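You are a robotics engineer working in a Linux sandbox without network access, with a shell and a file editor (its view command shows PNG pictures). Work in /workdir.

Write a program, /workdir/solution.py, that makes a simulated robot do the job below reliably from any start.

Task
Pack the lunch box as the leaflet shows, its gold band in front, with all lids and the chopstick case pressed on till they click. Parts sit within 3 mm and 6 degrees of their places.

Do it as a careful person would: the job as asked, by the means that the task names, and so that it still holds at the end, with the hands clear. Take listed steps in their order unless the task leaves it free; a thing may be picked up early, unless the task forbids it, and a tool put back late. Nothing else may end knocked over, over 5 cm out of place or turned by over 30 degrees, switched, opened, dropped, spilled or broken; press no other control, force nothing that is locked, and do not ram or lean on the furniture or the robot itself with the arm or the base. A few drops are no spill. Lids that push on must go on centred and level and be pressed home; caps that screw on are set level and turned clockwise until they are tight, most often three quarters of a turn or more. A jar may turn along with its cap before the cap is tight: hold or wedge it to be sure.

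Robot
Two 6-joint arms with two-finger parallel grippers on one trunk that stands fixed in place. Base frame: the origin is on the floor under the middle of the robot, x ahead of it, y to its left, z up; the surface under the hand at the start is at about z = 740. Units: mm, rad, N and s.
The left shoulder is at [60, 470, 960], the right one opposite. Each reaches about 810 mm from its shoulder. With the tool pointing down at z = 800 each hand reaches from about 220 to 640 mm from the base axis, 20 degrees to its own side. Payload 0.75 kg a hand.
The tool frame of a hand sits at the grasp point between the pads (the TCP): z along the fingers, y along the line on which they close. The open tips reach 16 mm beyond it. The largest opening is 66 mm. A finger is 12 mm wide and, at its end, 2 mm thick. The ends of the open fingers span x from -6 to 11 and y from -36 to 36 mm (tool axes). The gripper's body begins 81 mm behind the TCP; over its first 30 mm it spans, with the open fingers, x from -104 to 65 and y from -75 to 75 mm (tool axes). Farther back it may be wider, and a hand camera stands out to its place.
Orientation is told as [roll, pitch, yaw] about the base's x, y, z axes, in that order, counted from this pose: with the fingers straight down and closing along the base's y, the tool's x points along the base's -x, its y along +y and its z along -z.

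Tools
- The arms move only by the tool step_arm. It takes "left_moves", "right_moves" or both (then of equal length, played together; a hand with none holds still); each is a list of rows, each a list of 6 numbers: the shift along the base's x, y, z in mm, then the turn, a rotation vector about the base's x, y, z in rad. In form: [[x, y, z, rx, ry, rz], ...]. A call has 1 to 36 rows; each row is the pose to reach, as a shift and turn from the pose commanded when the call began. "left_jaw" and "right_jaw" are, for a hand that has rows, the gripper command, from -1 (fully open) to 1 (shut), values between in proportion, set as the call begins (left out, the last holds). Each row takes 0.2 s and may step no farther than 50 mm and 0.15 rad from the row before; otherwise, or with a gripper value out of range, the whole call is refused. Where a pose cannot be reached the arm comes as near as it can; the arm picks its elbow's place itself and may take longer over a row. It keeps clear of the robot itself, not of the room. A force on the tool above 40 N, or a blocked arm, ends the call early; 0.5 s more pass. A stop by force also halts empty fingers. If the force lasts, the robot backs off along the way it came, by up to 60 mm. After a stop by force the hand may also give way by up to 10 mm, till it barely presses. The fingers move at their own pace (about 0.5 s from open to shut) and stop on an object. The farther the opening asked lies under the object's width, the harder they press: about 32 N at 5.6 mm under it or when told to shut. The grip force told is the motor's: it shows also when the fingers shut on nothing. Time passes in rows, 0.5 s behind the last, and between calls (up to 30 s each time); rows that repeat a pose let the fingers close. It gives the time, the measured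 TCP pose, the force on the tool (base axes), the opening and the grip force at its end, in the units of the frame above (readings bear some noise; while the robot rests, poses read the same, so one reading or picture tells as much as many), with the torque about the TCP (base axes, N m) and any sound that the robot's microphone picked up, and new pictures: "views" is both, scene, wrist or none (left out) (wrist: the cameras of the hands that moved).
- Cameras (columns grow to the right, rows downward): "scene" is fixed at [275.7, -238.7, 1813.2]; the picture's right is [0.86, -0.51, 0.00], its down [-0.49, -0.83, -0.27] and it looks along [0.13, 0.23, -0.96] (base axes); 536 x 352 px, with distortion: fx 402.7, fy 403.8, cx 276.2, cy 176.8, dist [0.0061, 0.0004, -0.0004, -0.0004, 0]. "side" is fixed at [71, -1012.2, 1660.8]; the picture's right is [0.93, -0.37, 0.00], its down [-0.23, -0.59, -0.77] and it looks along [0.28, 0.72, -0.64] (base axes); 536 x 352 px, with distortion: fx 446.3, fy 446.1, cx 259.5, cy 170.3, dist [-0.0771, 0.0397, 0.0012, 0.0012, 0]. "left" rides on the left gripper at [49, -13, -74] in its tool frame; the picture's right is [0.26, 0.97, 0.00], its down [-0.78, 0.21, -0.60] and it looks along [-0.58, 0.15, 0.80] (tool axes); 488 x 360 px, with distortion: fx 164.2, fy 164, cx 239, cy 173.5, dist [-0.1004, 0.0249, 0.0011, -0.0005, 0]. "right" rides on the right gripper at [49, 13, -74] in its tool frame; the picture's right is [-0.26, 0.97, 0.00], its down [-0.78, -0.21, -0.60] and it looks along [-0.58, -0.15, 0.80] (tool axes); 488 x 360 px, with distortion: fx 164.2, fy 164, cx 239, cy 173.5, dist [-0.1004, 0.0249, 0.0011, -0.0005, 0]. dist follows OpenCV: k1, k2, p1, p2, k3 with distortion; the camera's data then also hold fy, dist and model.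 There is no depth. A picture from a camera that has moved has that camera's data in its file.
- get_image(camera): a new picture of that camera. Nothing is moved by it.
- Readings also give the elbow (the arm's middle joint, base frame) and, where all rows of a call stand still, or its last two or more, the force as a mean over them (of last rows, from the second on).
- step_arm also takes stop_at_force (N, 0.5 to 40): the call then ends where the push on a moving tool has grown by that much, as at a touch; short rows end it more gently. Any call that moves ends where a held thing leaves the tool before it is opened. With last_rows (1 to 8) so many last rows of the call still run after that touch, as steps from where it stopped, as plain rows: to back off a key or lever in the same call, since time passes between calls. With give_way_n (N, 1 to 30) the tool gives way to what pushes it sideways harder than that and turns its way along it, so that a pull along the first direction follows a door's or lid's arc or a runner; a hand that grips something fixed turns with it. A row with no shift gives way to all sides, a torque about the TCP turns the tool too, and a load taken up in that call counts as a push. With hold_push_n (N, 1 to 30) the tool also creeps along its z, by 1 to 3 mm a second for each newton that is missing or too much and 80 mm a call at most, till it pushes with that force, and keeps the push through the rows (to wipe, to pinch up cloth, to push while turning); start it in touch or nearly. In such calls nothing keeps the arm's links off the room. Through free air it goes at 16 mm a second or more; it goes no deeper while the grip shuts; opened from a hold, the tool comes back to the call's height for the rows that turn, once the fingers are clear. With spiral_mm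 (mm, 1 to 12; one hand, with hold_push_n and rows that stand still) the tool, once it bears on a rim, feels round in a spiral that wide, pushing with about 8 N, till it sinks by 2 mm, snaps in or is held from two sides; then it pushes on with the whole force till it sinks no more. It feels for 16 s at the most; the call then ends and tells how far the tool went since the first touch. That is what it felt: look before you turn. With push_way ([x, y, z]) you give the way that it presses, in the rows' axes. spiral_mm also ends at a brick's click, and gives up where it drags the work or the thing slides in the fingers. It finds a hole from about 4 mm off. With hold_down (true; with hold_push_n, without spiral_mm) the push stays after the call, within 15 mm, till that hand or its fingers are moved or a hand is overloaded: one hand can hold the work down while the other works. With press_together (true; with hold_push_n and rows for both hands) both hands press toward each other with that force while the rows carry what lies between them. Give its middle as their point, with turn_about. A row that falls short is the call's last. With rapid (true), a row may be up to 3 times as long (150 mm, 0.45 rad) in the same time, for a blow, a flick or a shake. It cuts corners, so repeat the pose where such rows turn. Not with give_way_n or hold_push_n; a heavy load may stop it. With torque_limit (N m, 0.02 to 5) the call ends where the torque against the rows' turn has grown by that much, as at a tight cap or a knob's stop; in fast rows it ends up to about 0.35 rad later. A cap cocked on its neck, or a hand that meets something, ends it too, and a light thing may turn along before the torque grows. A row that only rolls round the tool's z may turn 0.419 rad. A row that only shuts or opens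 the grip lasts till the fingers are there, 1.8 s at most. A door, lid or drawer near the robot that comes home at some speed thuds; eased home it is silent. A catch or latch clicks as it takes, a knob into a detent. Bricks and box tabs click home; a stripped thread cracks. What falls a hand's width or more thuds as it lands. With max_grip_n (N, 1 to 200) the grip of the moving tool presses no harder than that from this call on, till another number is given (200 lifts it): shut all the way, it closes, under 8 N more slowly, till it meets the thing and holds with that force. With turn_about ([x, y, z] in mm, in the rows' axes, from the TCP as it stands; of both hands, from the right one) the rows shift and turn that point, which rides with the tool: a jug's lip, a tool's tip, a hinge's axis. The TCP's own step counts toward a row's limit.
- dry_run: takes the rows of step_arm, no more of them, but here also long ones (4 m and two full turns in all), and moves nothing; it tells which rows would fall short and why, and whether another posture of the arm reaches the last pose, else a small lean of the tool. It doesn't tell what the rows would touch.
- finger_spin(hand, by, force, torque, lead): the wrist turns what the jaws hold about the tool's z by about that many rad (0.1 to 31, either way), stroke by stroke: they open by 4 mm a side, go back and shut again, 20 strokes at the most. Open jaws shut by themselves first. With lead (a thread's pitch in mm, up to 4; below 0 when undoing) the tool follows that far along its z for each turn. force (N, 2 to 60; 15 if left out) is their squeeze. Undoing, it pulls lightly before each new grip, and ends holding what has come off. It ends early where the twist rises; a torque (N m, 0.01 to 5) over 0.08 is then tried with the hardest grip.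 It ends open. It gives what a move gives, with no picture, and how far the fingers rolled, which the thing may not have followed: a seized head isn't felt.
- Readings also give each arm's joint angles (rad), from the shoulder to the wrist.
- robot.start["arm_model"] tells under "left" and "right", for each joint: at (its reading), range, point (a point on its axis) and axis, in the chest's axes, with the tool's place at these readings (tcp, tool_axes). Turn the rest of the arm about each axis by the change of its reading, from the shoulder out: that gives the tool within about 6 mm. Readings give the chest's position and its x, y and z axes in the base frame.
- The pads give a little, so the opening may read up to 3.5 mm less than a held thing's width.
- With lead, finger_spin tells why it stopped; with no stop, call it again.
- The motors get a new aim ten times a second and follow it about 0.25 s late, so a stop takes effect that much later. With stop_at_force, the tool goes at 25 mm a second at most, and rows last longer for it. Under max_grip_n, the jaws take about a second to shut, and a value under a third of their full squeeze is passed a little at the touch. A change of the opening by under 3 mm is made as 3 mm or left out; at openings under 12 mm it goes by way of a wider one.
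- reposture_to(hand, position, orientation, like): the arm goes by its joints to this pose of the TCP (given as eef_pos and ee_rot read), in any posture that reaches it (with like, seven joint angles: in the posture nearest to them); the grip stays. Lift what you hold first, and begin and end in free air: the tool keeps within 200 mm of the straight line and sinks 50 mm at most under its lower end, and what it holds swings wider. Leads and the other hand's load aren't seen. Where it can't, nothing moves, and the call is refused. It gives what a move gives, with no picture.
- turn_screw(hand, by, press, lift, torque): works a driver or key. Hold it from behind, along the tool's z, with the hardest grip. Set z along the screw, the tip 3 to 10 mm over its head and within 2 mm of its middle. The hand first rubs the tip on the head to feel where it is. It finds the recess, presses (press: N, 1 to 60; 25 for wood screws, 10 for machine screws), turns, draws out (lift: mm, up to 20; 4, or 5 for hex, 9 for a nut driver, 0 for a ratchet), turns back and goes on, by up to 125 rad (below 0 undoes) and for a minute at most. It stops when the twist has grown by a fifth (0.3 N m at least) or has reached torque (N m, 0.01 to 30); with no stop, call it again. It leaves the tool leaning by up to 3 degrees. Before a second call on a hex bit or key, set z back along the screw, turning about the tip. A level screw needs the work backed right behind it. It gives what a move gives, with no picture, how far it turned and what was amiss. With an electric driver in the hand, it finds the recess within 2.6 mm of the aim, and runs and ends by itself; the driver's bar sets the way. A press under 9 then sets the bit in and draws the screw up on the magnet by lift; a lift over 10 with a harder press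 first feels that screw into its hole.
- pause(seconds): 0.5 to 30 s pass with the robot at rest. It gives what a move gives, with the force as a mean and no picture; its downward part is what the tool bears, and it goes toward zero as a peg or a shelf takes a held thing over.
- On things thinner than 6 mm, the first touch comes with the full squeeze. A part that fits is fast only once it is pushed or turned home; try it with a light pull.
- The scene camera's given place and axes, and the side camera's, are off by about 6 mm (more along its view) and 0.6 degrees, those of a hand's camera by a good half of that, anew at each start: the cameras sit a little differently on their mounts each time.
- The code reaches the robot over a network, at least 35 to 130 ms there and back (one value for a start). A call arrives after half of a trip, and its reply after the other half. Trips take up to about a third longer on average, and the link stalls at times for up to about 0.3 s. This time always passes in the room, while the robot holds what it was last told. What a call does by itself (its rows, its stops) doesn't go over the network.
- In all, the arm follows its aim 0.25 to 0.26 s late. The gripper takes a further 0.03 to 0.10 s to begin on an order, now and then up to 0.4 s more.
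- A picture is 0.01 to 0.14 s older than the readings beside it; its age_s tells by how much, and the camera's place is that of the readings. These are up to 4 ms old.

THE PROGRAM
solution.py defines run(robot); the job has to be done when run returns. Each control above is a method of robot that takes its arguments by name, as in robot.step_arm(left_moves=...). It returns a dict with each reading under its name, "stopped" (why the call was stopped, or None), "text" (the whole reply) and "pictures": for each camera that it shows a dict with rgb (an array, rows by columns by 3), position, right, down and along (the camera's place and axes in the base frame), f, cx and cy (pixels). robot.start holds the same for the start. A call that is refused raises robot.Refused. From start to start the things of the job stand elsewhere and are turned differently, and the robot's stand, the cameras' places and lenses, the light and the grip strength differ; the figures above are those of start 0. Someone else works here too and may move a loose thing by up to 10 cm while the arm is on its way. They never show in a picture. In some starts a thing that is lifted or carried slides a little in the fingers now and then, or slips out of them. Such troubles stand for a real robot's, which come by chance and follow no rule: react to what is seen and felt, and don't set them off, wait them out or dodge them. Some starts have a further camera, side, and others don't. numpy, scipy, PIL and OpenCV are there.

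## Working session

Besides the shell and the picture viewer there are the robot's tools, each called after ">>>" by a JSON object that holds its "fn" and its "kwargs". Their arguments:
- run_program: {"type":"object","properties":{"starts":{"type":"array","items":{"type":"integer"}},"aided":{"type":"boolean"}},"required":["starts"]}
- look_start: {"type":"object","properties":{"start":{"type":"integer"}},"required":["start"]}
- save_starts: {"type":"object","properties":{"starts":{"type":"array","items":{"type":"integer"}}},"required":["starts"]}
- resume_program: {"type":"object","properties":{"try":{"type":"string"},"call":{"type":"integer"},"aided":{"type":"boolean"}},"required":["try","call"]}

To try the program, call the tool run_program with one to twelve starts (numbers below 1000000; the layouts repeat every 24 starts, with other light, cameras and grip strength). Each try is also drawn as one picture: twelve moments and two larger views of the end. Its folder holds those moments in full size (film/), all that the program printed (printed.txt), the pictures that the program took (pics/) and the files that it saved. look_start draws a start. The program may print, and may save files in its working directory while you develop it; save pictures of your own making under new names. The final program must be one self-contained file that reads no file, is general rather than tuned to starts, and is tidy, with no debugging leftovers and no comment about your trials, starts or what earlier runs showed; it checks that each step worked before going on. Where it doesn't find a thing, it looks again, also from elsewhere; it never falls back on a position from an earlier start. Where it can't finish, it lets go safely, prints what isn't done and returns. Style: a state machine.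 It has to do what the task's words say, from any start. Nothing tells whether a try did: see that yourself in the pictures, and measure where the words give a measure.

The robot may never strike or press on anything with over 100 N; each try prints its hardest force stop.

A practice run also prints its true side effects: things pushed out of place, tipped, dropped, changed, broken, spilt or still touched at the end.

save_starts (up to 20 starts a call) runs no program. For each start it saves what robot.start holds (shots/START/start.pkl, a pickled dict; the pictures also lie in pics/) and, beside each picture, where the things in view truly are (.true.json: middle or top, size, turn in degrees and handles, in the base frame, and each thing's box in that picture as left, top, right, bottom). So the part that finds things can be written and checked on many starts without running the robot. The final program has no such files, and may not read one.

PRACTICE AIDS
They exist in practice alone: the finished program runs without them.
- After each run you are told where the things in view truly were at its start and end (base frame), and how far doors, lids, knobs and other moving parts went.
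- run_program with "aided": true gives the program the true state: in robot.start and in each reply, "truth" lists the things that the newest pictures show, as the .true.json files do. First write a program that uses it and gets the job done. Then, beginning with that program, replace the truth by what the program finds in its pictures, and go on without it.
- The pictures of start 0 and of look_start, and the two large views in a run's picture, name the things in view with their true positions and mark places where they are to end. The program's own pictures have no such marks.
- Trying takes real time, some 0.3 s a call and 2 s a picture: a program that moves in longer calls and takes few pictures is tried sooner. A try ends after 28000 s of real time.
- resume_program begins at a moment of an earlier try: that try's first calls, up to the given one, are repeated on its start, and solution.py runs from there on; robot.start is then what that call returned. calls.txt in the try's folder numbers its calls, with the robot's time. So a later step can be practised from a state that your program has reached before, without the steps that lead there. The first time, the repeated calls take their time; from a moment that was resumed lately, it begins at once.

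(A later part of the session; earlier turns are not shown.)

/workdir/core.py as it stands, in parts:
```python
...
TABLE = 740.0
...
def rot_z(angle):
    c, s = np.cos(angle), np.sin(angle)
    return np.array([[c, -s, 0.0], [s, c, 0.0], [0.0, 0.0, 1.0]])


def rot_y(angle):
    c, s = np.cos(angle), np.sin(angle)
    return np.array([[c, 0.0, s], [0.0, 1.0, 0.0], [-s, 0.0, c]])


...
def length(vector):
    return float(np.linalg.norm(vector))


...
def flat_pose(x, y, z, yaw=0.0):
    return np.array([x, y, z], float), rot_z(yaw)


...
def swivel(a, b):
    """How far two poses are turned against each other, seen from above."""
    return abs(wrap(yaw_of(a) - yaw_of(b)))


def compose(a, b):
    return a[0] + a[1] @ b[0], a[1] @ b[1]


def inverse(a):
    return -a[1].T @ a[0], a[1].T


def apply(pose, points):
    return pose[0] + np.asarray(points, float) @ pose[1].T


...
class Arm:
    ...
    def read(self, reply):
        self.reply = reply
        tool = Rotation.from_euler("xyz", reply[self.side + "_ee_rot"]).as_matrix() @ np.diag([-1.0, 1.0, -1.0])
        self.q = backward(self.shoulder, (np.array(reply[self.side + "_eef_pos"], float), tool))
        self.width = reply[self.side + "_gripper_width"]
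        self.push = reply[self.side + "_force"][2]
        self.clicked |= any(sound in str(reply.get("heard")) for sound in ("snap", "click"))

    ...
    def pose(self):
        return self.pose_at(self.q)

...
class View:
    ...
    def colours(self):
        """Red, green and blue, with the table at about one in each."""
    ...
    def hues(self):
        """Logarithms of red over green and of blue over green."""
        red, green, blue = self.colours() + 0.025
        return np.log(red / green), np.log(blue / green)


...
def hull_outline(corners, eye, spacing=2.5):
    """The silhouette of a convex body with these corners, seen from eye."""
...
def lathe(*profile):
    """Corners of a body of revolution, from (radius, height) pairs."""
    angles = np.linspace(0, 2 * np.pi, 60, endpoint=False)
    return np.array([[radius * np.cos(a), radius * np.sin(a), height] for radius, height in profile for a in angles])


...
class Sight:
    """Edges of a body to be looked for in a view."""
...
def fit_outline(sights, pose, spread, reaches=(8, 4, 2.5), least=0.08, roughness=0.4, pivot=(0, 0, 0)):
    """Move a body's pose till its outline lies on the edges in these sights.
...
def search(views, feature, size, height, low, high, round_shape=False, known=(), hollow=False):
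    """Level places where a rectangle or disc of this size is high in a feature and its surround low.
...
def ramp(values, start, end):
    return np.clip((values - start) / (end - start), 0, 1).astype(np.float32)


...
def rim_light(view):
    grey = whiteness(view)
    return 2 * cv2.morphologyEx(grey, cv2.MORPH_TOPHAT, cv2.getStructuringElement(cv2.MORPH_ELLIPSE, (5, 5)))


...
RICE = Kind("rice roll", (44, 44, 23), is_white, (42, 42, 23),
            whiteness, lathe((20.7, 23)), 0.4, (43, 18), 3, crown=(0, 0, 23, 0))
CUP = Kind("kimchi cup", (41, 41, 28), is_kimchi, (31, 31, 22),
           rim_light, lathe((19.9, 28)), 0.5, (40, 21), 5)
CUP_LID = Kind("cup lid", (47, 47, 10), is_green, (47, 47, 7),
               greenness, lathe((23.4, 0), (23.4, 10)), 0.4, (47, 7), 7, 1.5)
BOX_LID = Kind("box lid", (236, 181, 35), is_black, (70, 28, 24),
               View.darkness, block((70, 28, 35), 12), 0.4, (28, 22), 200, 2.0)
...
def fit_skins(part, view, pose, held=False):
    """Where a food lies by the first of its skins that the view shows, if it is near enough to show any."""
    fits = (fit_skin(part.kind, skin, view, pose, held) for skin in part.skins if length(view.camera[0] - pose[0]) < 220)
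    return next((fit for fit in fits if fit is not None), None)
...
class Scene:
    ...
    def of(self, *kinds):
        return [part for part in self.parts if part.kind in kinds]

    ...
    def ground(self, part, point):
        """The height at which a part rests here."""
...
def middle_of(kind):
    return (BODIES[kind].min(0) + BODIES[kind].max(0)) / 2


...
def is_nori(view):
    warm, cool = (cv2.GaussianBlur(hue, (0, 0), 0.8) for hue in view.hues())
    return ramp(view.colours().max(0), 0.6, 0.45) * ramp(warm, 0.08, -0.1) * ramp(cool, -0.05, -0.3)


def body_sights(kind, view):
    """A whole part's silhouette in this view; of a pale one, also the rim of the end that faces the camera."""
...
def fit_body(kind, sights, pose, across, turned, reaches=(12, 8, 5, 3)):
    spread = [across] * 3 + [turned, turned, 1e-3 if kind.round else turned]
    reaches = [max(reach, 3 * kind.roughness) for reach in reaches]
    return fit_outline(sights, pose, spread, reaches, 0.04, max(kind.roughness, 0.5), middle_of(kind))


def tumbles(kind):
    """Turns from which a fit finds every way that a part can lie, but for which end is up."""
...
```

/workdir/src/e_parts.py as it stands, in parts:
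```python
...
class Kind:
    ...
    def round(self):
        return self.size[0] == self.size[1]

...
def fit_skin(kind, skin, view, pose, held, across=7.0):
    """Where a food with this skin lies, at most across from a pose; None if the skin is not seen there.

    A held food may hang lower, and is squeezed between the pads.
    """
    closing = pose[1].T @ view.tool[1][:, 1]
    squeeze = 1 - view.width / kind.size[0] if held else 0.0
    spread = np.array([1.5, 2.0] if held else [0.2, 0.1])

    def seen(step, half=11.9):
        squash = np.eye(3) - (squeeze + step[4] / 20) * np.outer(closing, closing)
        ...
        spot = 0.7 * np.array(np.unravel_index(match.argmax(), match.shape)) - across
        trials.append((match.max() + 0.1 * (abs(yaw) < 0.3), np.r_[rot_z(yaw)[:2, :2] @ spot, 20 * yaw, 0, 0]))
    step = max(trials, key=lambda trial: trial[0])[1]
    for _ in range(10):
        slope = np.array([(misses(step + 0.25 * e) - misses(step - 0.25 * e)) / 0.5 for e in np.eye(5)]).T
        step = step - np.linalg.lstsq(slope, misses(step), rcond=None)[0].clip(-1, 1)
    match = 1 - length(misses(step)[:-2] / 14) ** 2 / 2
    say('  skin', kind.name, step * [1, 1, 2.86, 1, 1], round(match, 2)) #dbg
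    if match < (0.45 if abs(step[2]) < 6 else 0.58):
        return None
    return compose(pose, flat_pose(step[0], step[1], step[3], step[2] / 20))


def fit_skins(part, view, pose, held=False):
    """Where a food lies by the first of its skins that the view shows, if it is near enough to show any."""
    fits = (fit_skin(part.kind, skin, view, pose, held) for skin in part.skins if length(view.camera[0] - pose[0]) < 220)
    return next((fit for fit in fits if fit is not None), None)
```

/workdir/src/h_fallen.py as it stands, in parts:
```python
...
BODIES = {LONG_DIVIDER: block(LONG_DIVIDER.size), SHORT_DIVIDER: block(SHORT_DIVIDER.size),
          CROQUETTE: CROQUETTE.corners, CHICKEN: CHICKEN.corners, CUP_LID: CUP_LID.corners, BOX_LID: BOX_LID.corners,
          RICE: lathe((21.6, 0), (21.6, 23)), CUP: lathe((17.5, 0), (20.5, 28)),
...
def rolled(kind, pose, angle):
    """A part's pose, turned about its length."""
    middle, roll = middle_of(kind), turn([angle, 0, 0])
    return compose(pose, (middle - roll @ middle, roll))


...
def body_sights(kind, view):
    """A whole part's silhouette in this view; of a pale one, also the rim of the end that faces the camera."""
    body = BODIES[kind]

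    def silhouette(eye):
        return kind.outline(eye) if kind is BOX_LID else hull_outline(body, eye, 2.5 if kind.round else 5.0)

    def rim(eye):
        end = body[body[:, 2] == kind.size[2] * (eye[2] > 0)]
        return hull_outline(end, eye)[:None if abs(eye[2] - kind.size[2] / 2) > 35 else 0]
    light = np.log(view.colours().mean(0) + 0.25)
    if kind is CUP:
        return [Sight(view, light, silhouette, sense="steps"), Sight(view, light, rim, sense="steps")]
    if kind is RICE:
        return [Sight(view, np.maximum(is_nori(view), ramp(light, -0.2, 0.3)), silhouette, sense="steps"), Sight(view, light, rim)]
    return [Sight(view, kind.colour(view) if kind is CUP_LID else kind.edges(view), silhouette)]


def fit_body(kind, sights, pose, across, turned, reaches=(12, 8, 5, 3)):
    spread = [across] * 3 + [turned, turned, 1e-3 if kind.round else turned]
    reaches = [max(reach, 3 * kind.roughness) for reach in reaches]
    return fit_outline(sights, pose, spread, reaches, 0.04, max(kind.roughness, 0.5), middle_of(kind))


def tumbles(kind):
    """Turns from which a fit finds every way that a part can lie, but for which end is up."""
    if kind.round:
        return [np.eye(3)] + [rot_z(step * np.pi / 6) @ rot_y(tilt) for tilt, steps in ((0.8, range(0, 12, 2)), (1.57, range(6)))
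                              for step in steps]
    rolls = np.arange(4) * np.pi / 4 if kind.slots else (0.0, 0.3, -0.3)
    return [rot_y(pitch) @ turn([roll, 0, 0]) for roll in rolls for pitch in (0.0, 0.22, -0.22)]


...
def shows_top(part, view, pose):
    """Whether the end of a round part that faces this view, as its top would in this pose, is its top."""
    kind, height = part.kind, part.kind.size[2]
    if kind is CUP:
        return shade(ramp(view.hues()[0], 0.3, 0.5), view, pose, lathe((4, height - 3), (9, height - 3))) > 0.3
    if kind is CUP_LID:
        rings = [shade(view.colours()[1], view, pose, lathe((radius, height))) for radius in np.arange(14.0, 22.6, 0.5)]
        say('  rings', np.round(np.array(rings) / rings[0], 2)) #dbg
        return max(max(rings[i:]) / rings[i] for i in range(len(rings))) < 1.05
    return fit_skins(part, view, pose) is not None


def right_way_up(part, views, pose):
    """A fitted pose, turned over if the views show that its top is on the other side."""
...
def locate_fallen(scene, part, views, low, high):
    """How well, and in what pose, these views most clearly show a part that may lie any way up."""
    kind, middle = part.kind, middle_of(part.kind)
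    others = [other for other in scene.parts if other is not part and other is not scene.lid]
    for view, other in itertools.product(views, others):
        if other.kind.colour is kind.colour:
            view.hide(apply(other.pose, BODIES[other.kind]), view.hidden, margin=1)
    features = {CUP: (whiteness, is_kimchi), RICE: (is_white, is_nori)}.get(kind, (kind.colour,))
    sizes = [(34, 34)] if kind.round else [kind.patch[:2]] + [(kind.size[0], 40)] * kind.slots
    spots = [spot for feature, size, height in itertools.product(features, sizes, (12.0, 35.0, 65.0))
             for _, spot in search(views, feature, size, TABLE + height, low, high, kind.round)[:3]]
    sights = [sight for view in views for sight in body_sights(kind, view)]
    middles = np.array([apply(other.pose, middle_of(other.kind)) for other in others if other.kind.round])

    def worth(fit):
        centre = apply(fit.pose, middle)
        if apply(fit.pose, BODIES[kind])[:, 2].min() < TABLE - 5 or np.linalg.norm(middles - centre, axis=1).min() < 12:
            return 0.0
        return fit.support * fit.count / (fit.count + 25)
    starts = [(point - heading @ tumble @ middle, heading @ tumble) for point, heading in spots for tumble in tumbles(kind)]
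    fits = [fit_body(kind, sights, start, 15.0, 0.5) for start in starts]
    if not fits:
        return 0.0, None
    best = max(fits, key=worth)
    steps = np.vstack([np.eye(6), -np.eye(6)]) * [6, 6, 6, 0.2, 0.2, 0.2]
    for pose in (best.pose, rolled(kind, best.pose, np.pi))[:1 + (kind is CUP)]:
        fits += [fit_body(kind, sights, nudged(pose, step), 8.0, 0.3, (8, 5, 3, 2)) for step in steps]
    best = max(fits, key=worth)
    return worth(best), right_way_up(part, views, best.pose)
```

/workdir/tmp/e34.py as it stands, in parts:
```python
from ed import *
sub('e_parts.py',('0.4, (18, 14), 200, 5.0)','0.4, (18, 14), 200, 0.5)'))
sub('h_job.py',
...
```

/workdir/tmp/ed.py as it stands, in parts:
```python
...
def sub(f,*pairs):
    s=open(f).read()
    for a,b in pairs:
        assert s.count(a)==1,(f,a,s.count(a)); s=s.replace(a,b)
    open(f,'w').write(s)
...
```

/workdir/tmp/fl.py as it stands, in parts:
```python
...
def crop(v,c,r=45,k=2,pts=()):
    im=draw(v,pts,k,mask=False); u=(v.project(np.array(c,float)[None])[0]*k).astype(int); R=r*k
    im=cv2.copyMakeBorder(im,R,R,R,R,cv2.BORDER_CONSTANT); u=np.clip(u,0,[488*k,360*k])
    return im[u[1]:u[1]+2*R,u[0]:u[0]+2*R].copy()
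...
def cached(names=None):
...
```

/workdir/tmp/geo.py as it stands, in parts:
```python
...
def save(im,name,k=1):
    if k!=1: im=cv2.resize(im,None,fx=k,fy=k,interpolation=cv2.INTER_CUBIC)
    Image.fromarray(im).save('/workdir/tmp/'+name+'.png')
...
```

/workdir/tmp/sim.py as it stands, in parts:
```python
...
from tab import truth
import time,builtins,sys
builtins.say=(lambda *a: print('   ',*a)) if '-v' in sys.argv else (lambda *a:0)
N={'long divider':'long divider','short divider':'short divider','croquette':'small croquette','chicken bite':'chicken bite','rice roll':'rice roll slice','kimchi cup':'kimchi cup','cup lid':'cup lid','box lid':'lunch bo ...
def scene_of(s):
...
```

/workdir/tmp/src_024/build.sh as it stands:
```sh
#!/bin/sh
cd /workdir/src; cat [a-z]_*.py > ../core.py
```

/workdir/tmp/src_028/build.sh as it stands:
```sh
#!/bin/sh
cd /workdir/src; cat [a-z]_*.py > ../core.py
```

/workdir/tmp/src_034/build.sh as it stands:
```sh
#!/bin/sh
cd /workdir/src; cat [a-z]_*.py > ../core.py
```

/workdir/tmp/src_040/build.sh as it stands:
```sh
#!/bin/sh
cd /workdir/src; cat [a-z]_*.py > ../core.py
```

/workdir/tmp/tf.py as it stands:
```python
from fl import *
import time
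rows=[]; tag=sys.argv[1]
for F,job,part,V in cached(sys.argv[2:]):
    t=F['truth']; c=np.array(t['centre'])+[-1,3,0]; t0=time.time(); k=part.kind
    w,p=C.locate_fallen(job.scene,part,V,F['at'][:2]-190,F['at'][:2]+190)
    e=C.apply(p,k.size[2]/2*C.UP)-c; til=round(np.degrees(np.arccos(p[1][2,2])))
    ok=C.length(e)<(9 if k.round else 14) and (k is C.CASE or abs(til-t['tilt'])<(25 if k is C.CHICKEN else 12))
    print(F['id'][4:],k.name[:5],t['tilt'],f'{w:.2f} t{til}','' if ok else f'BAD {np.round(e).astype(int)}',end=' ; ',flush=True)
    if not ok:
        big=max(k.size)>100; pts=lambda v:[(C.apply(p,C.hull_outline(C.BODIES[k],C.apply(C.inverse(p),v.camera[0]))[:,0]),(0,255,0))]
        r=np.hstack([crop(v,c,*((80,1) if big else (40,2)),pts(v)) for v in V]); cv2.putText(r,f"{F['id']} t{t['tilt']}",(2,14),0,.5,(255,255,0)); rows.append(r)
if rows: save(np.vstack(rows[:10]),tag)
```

View /workdir/tmp/a.png

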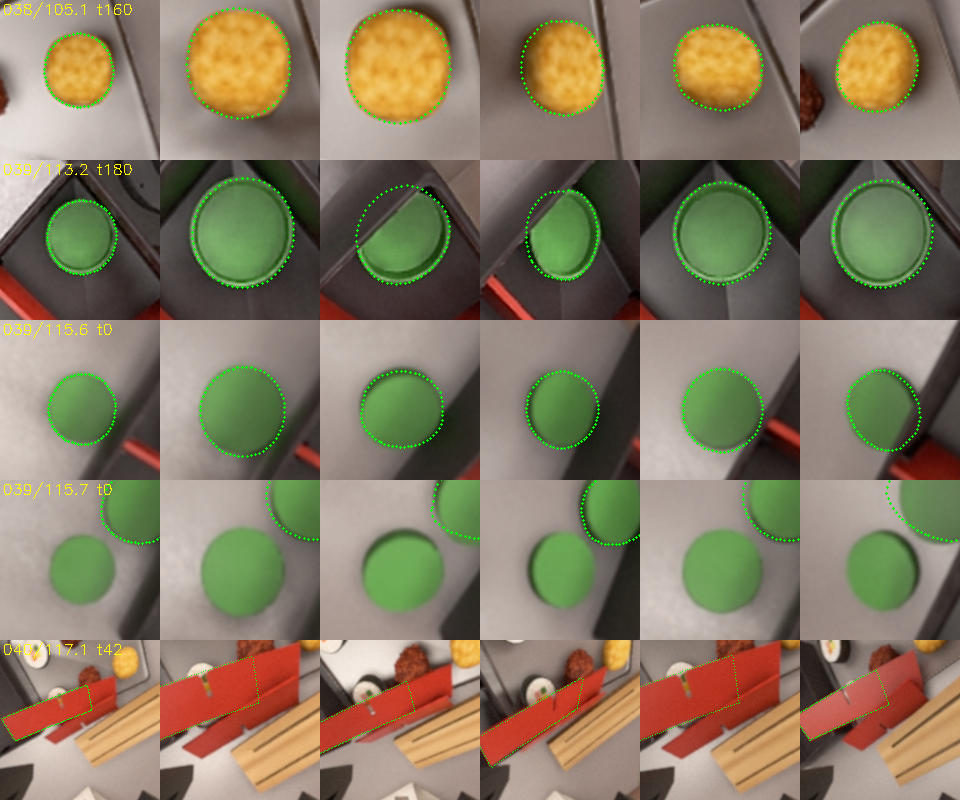

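View /workdir/tmp/b.png

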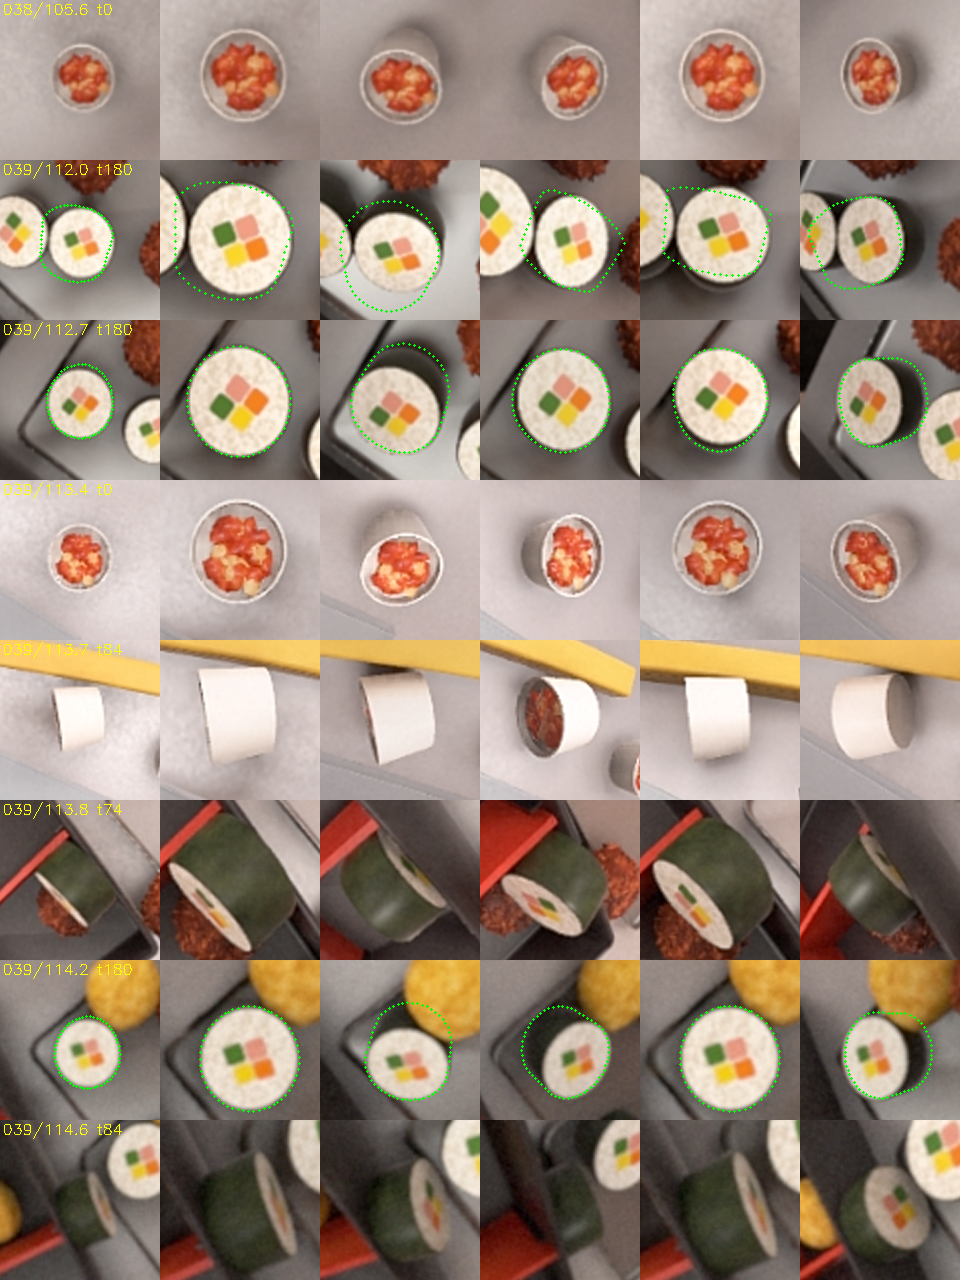

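```bash
cd /workdir/tmp; python - <<'P'
from ed import *
sub('e_parts.py',('''    """Where a food with this skin lies, at most across from a pose; None if the skin is not seen there.
''','''    """How well a food's skin is seen, from 0 to 1, and where the food then lies, at most across from a pose.
'''),
('''    if match < (0.45 if abs(step[2]) < 6 else 0.58):
        return None
    return compose(pose, flat_pose(step[0], step[1], step[3], step[2] / 20))
''','''    return match, compose(pose, flat_pose(step[0], step[1], step[3], step[2] / 20))
'''),
('''    return next((fit for fit in fits if fit is not None), None)''','''    return next((seen for match, seen in fits if match > (0.45 if swivel(seen, pose) < 0.3 else 0.58)), None)'''))
P
sh ../src/build.sh; cat > tg.py <<'P'
from fl import *
for F,job,part,V in cached(['croq','chick','rice','kimchi','cup']):
    t=F['truth']; k=part.kind; c=np.array(t['centre']); m=C.middle_of(k)
    tw=[round(C.length((o.pose[0]-c)[:2])) for o in job.scene.of(k) if o is not part]
    if tw[0]<40: print('TWIN',F['id'],k.name,tw)
    if not k.edible or 30<t['tilt']<150: continue
    S=[s for v in V for s in C.body_sights(k,v)]
    f=max((C.fit_body(k,S,(c+[-1,3,0]-T@m,T),8,.3) for T in C.tumbles(k)[:7]),key=lambda f:f.support); p=f.pose
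    lv=C.flat_pose(*C.apply(p,m)-m)
    print(F['id'],k.name[:5],t['tilt'],[[round(max(C.fit_skin(k,sk[::s].copy(),V[i],q,False)[0] for sk in part.skins),2) for s in (1,-1)] for q in (lv,p) for i in (1,4)])
# lid size
for name,img in (('greenness',C.greenness),('is_green',C.is_green),('hue',lambda v:-v.hues()[0]),('hue2',lambda v:-v.hues()[0]-v.hues()[1])):
  D=[(F,V) for F,job,part,V in cached(['cup']) if F['truth']['tilt'] in (0,180)]
  for r,h in ((23.4,10),(22.9,10),(22.9,9),(23.4,9),(22.5,9)):
    B=C.lathe((r,5-h/2),(r,5+h/2)); o=[]
    for F,V in D:
        S=[C.Sight(v,img(v),lambda e:C.hull_outline(B,e)) for v in V]
        f=C.fit_body(C.CUP_LID,S,C.flat_pose(*np.array(F['truth']['centre'])+[-1,3,-5]),8,.3); o.append((f.support,np.degrees(np.arccos(f.pose[1][2,2])),C.apply(f.pose,5*C.UP)[2]-F['truth']['centre'][2]))
    print(name,r,h,np.mean(o,0),np.max(o,0)[1].round())
P
python tg.py | sed 's/np.float64//g;s/[()]//g'
```

```text
038/105.0 croqu 159 [[0.4, 0.36], [0.4, 0.3], [0.37, 0.42], [0.36, 0.42]]
038/105.1 croqu 160 [[0.4, 0.47], [0.29, 0.39], [0.4, 0.48], [0.31, 0.47]]
038/105.2 chick 0 [[0.9, 0.33], [0.81, 0.37], [0.82, 0.32], [0.66, 0.39]]
038/105.3 chick 160 [[0.22, 0.29], [0.23, 0.33], [0.43, 0.32], [0.32, 0.29]]
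038/105.4 rice  6 [[0.99, 0.79], [0.98, 0.78], [0.99, 0.79], [0.99, 0.8]]
039/112.0 rice  180 [[0.85, 0.99], [0.85, 0.99], [0.8, 0.99], [0.8, 0.99]]
039/112.2 croqu 0 [[0.94, 0.34], [0.94, 0.42], [0.93, 0.32], [0.93, 0.31]]
039/112.7 rice  180 [[0.83, 0.99], [0.84, 0.99], [0.83, 0.99], [0.83, 0.99]]
039/113.0 chick 0 [[0.81, 0.31], [0.8, 0.27], [0.52, 0.34], [0.5, 0.24]]
039/113.3 chick 7 [[0.88, 0.34], [0.88, 0.35], [0.24, 0.25], [0.21, 0.23]]
039/113.6 croqu 0 [[0.98, 0.5], [0.98, 0.51], [0.98, 0.51], [0.98, 0.52]]
039/114.0 croqu 17 [[0.88, 0.44], [0.88, 0.42], [0.93, 0.48], [0.93, 0.44]]
039/114.2 rice  180 [[0.82, 0.99], [0.83, 0.99], [0.82, 0.99], [0.83, 0.99]]
039/114.3 chick 160 [[0.4, 0.44], [0.43, 0.43], [0.43, 0.34], [0.4, 0.34]]
039/114.5 croqu 159 [[0.35, 0.27], [0.35, 0.25], [0.32, 0.39], [0.34, 0.38]]
039/115.1 chick 0 [[0.87, 0.39], [0.88, 0.45], [0.77, 0.41], [0.79, 0.45]]
039/115.3 croqu 0 [[0.97, 0.49], [0.98, 0.48], [0.97, 0.48], [0.98, 0.48]]
039/115.5 chick 16 [[0.75, 0.31], [0.75, 0.3], [0.31, 0.37], [0.28, 0.28]]
greenness 23.4 10 [0.8 6.1 1. ] 19.0
greenness 22.9 10 [0.9 8.9 2.9] 15.0
greenness 22.9 9 [0.9 7.9 3.1] 14.0
greenness 23.4 9 [0.8 6.7 1.5] 17.0
greenness 22.5 9 [0.9 7.8 3.9] 16.0
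is_green 23.4 10 [0.7 7.6 0.1] 13.0
is_green 22.9 10 [0.8 5.9 1.1] 11.0
is_green 22.9 9 [0.8 5.4 1.6] 15.0
is_green 23.4 9 [0.7 6.5 0.3] 12.0
is_green 22.5 9 [0.9 4.2 2.2] 15.0
hue 23.4 10 [ 0.8 10.1  0.9] 27.0
hue 22.9 10 [0.9 7.8 1.7] 25.0
hue 22.9 9 [0.9 6.7 2. ] 23.0
hue 23.4 9 [0.8 8.8 1.2] 25.0
hue 22.5 9 [0.9 5.4 2.5] 18.0
hue2 23.4 10 [0.8 9.9 0.5] 26.0
hue2 22.9 10 [0.9 7.3 1.3] 25.0
hue2 22.9 9 [0.9 6.5 1.5] 23.0
hue2 23.4 9 [0.8 8.5 0.8] 24.0
hue2 22.5 9 [0.9 5.5 1.6] 20.0
```

```bash
cd /workdir/tmp; python - <<'P'
from ed import *
sub('h_fallen.py',('''CUP_LID: CUP_LID.corners, BOX_LID''','''CUP_LID: lathe((22.7, 0.3), (22.7, 9.7)), BOX_LID'''),
('''    def rim(eye):
        end = body[body[:, 2] == kind.size[2] * (eye[2] > 0)]
        return hull_outline(end, eye)[:None if abs(eye[2] - kind.size[2] / 2) > 35 else 0]
''','''    def rim(radius, height):
        """The outline of a circle on the top or on the underside, for an eye on that side."""
        way = 1 if height else -1
        return lambda eye: hull_outline(lathe((radius, height)), eye)[:None if way * (eye[2] - height) > 22 else 0]
'''),
('''        return [Sight(view, light, silhouette, sense="steps"), Sight(view, light, rim, sense="steps")]
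''','''        return [Sight(view, light, silhouette, sense="steps"), Sight(view, light, rim(17.5, 0), sense="steps"),
                Sight(view, rim_light(view), rim(19.9, 28), sense="peaks")]
'''),
('''silhouette, sense="steps"), Sight(view, light, rim)]
''','''silhouette, sense="steps"),
                Sight(view, light, rim(20.9, 0)), Sight(view, light, rim(20.9, 23))]
'''),
('''    return fit_skins(part, view, pose) is not None
''','''    return any(fit_skin(kind, skin, view, pose, False)[0] > max(fit_skin(kind, skin[::-1].copy(), view, pose, False)[0], 0.6)
               for skin in part.skins)
'''),
('''        return [np.eye(3)] + [rot_z(step * np.pi / 6) @ rot_y(tilt) for tilt, steps in ((0.8, range(0, 12, 2)), (1.57, range(6)))
                              for step in steps]
''','''        rings = [(0.0, [0]), (0.8, range(0, 12, 2)), (1.57, range(6))] + [(np.pi, [0])] * (kind is CUP)
        return [rot_z(step * np.pi / 6) @ rot_y(tilt) for tilt, steps in rings for step in steps]
'''),
('''    best = max(fits, key=worth)
    return worth(best), right_way_up(part, views, best.pose)
''','''    best = max(fits, key=worth)
    if kind.round:
        centre = apply(best.pose, middle)
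        level = flat_pose(*centre[:2], scene.ground(part, centre))
        for pose in (level, rolled(kind, level, np.pi))[:1 + (kind is CUP)]:
            fit = fit_body(kind, sights, pose, np.array([3.0, 3.0, 0.3]), 1e-3, (5, 3, 2))
            say('  level', round(worth(fit), 2), round(worth(best), 2)) #dbg
            best = fit if worth(fit) > worth(best) - 0.08 else best
    extra['spots'] = spots #dbg
    return worth(best), right_way_up(part, views, best.pose)
'''),
('''    spread = [across] * 3 + [turned, turned, 1e-3 if kind.round else turned]
''','''    spread = np.r_[across * np.ones(3), turned, turned, 1e-3 if kind.round else turned]
'''))
P
sh ../src/build.sh; python - <<'P'
s=open('/workdir/tmp/tf.py').read()
s=s.replace("import time\n","import time,builtins\nbuiltins.extra={}\n").replace("f'BAD {np.round(e).astype(int)}'","f\"BAD {np.round(e).astype(int)} near {min(C.length(p[0]-c) for p in extra['spots']):.0f}\"")
open('/workdir/tmp/tf.py','w').write(s)
P
(timeout 570 python tf.py a croq chick cup rice > o1.txt &  timeout 570 python tf.py b kimchi  > o2.txt; wait); cat o1.txt o2.txt
```

```text
105.0 croqu 159 0.93 t164  ; 105.1 croqu 160 0.93 t161  ; 105.2 chick 0 0.70 t0  ; 105.3 chick 160 0.84 t180  ; 105.4 rice  6 0.64 t5  ; 105.7 cup l 20 0.93 t22  ; 105.8 cup l 121 0.72 t122  ; 112.0 rice  180 0.18 t85 BAD [96 39 17] near 17 ; 112.1 cup l 180 0.87 t180  ; 112.2 croqu 0 0.93 t0  ; 112.4 cup l 0 0.87 t0  ; 112.6 chick 78 0.91 t102  ; 112.7 rice  180 0.73 t180  ; 113.0 chick 0 0.65 t0  ; 113.2 cup l 180 0.59 t165 BAD [-2 -1  5] near 3 ; 113.3 chick 7 0.87 t0  ; 113.5 cup l 0 0.89 t0  ; 113.6 croqu 0 0.92 t0  ; 113.8 rice  74 0.36 t141 BAD [ -46 -119    0] near 15 ; 114.0 croqu 17 0.91 t17  ; 114.2 rice  180 0.73 t180  ; 114.3 chick 160 0.90 t180  ; 114.5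 croqu 159 0.90 t163  ; 114.6 rice  84 0.40 t87 BAD [ -62 -174   19] near 7 ; 114.7 cup l 0 0.84 t0  ; 114.8 cup l 123 0.59 t123  ; 115.0 rice  93 0.40 t93  ; 115.1 chick 0 0.83 t0  ; 115.3 croqu 0 0.93 t0  ; 115.5 chick 16 0.72 t0  ; 115.6 cup l 0 0.62 t0  ; 115.7 cup l 0 0.77 t0  ; 105.5 kimch 0 0.83 t0  ; 105.6 kimch 0 0.70 t0  ; 112.3 kimch 0 0.80 t0  ; 112.5 kimch 180 0.75 t180  ; 113.4 kimch 0 0.62 t0  ; 113.7 kimch 84 0.68 t86  ; 114.1 kimch 180 0.80 t180  ; 114.4 kimch 84 0.73 t84  ; 115.2 kimch 180 0.72 t180  ; 115.4 kimch 84 0.56 t84  ; 
```

```bash
cd /workdir/tmp; cat > tg.py <<'P'
from fl import *
rows=[]
for F,job,part,V in cached(['rice']):
    t=F['truth']; k=part.kind; c=np.array(t['centre']); m=C.middle_of(k)
    if not 30<t['tilt']<150: continue
    S=[s for v in V for s in C.body_sights(k,v)]
    fs=[C.fit_body(k,S,(c+[-1,3,0]-T@m,T),8,.3) for T in C.tumbles(k)]
    f=max(fs,key=lambda f:f.support); p=f.pose
    print(F['id'],[round(f.support,2) for f in fs],C.apply(p,m)-c,np.degrees(np.arccos(p[1][2,2])))
    rows.append(np.hstack([crop(v,c,40,2,[(C.apply(p,C.hull_outline(C.BODIES[k],C.apply(C.inverse(p),v.camera[0]))[:,0]),(0,255,0))]) for v in V]))
    for v in V: v.rgb=np.dstack([C.is_nori(v),np.log(v.colours()[1]+.025)*0+(-v.hues()[0]-v.hues()[1]*.5+.2),C.ramp(np.log(v.colours().mean(0)+.25),-.2,.3)]).clip(0,1)*255
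    rows.append(np.hstack([crop(v,c,40,2) for v in V]))
save(np.vstack(rows),'a')
P
python tg.py | sed 's/np.float64//g;s/[()]//g'
```

```text
039/113.8 [0.2, 0.17, 0.19, 0.21, 0.22, 0.16, 0.4, 0.22, 0.21, 0.48, 0.5, 0.49, 0.2] [-1.  -0.9 -1.7] 104.78460046355505
039/114.6 [0.24, 0.28, 0.25, 0.25, 0.26, 0.26, 0.25, 0.27, 0.35, 0.33, 0.33, 0.21, 0.2] [ 5.8 -1.9 -2.4] 94.66278967445602
039/115.0 [0.19, 0.19, 0.24, 0.17, 0.18, 0.15, 0.19, 0.46, 0.45, 0.45, 0.14, 0.21, 0.14] [ 1.6  4.5 -0.6] 87.06546548915428
```

View /workdir/tmp/a.png

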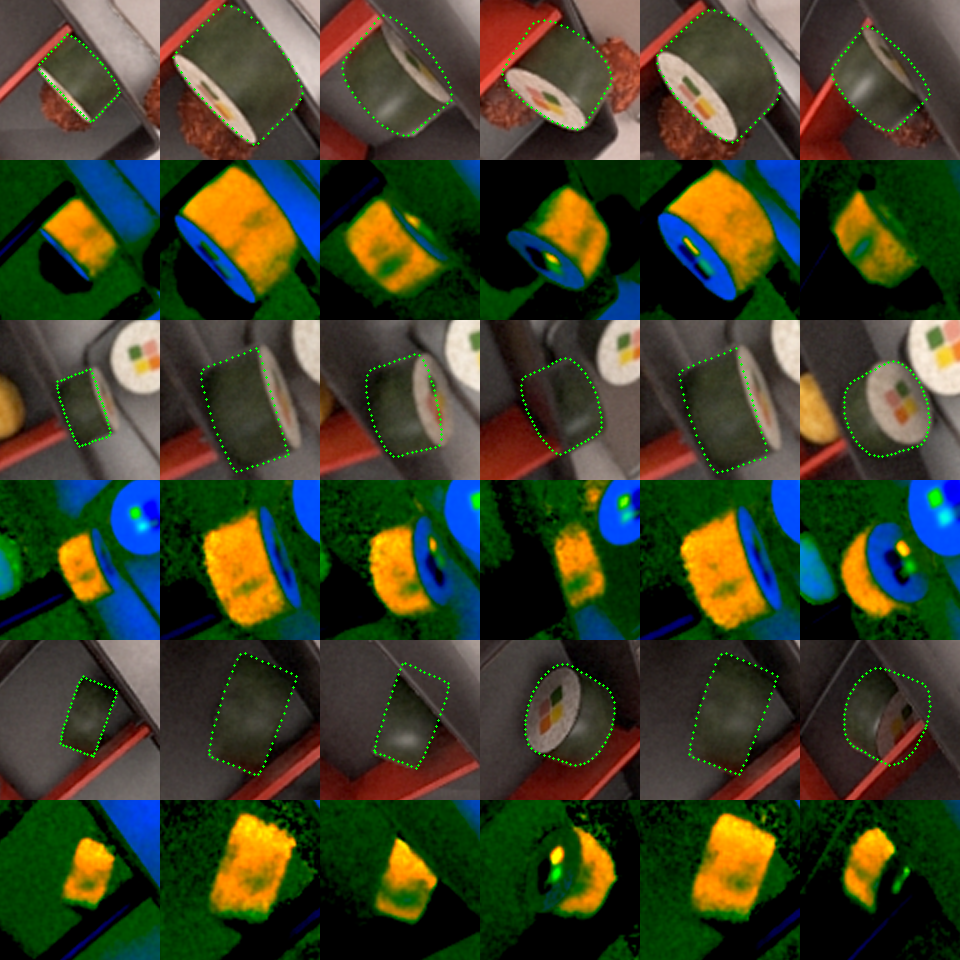

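```bash
cd /workdir/tmp; python - <<'P'
from ed import *
sub('h_fallen.py',('''        return [Sight(view, np.maximum(is_nori(view), ramp(light, -0.2, 0.3)), silhouette, sense="steps"),
                Sight(view, light, rim(20.9, 0)), Sight(view, light, rim(20.9, 23))]
''','''        return [Sight(view, is_nori(view), flank), Sight(view, light, rim(20.9, 0)), Sight(view, light, rim(20.9, 23))]
'''),
('''    def rim(radius, height):''','''    def flank(eye):
        """The silhouette, but for where it runs along the end that the eye sees."""
        outline = silhouette(eye)
        return outline[abs(outline[:, 0, 2] - np.clip(eye[2], 0, kind.size[2])) > 0.1] if abs(eye[2] - 11) > 30 else outline

    def rim(radius, height):'''),
('''    reaches = [max(reach, 3 * kind.roughness) for reach in reaches]
    return fit_outline(sights, pose, spread, reaches, 0.04, max(kind.roughness, 0.5), middle_of(kind))
''','''    roughness = 0.9 if kind is RICE else max(kind.roughness, 0.5)
    return fit_outline(sights, pose, spread, np.maximum(reaches, 3 * roughness), 0.04, roughness, middle_of(kind))
'''),
('''             for _, spot in search(views, feature, size, TABLE + height, low, high, kind.round)[:3]]
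    sights = [sight for view in views for sight in body_sights(kind, view)]
    middles = np.array([apply(other.pose, middle_of(other.kind)) for other in others if other.kind.round])
''','''             for _, spot in search(views, feature, size, TABLE + height, low, high, kind.round, twins)[:3]]
    sights = [sight for view in views for sight in body_sights(kind, view)]
    middles = np.array([apply(other.pose, middle_of(other.kind)) for other in others if other.kind.round])
'''),
('''    features = {CUP''','''    twins = [(other.pose[0], 22.0) for other in others if other.kind is kind]
    features = {CUP'''))
P
sh ../src/build.sh; timeout 570 python tf.py a rice
```

```text
105.4 rice  6 0.72 t5  ; 112.0 rice  180 0.60 t180  ; 112.7 rice  180 0.66 t180  ; 113.8 rice  74 0.59 t74  ; 114.2 rice  180 0.69 t176  ; 114.6 rice  84 0.66 t82  ; 115.0 rice  93 0.55 t93  ; 
```

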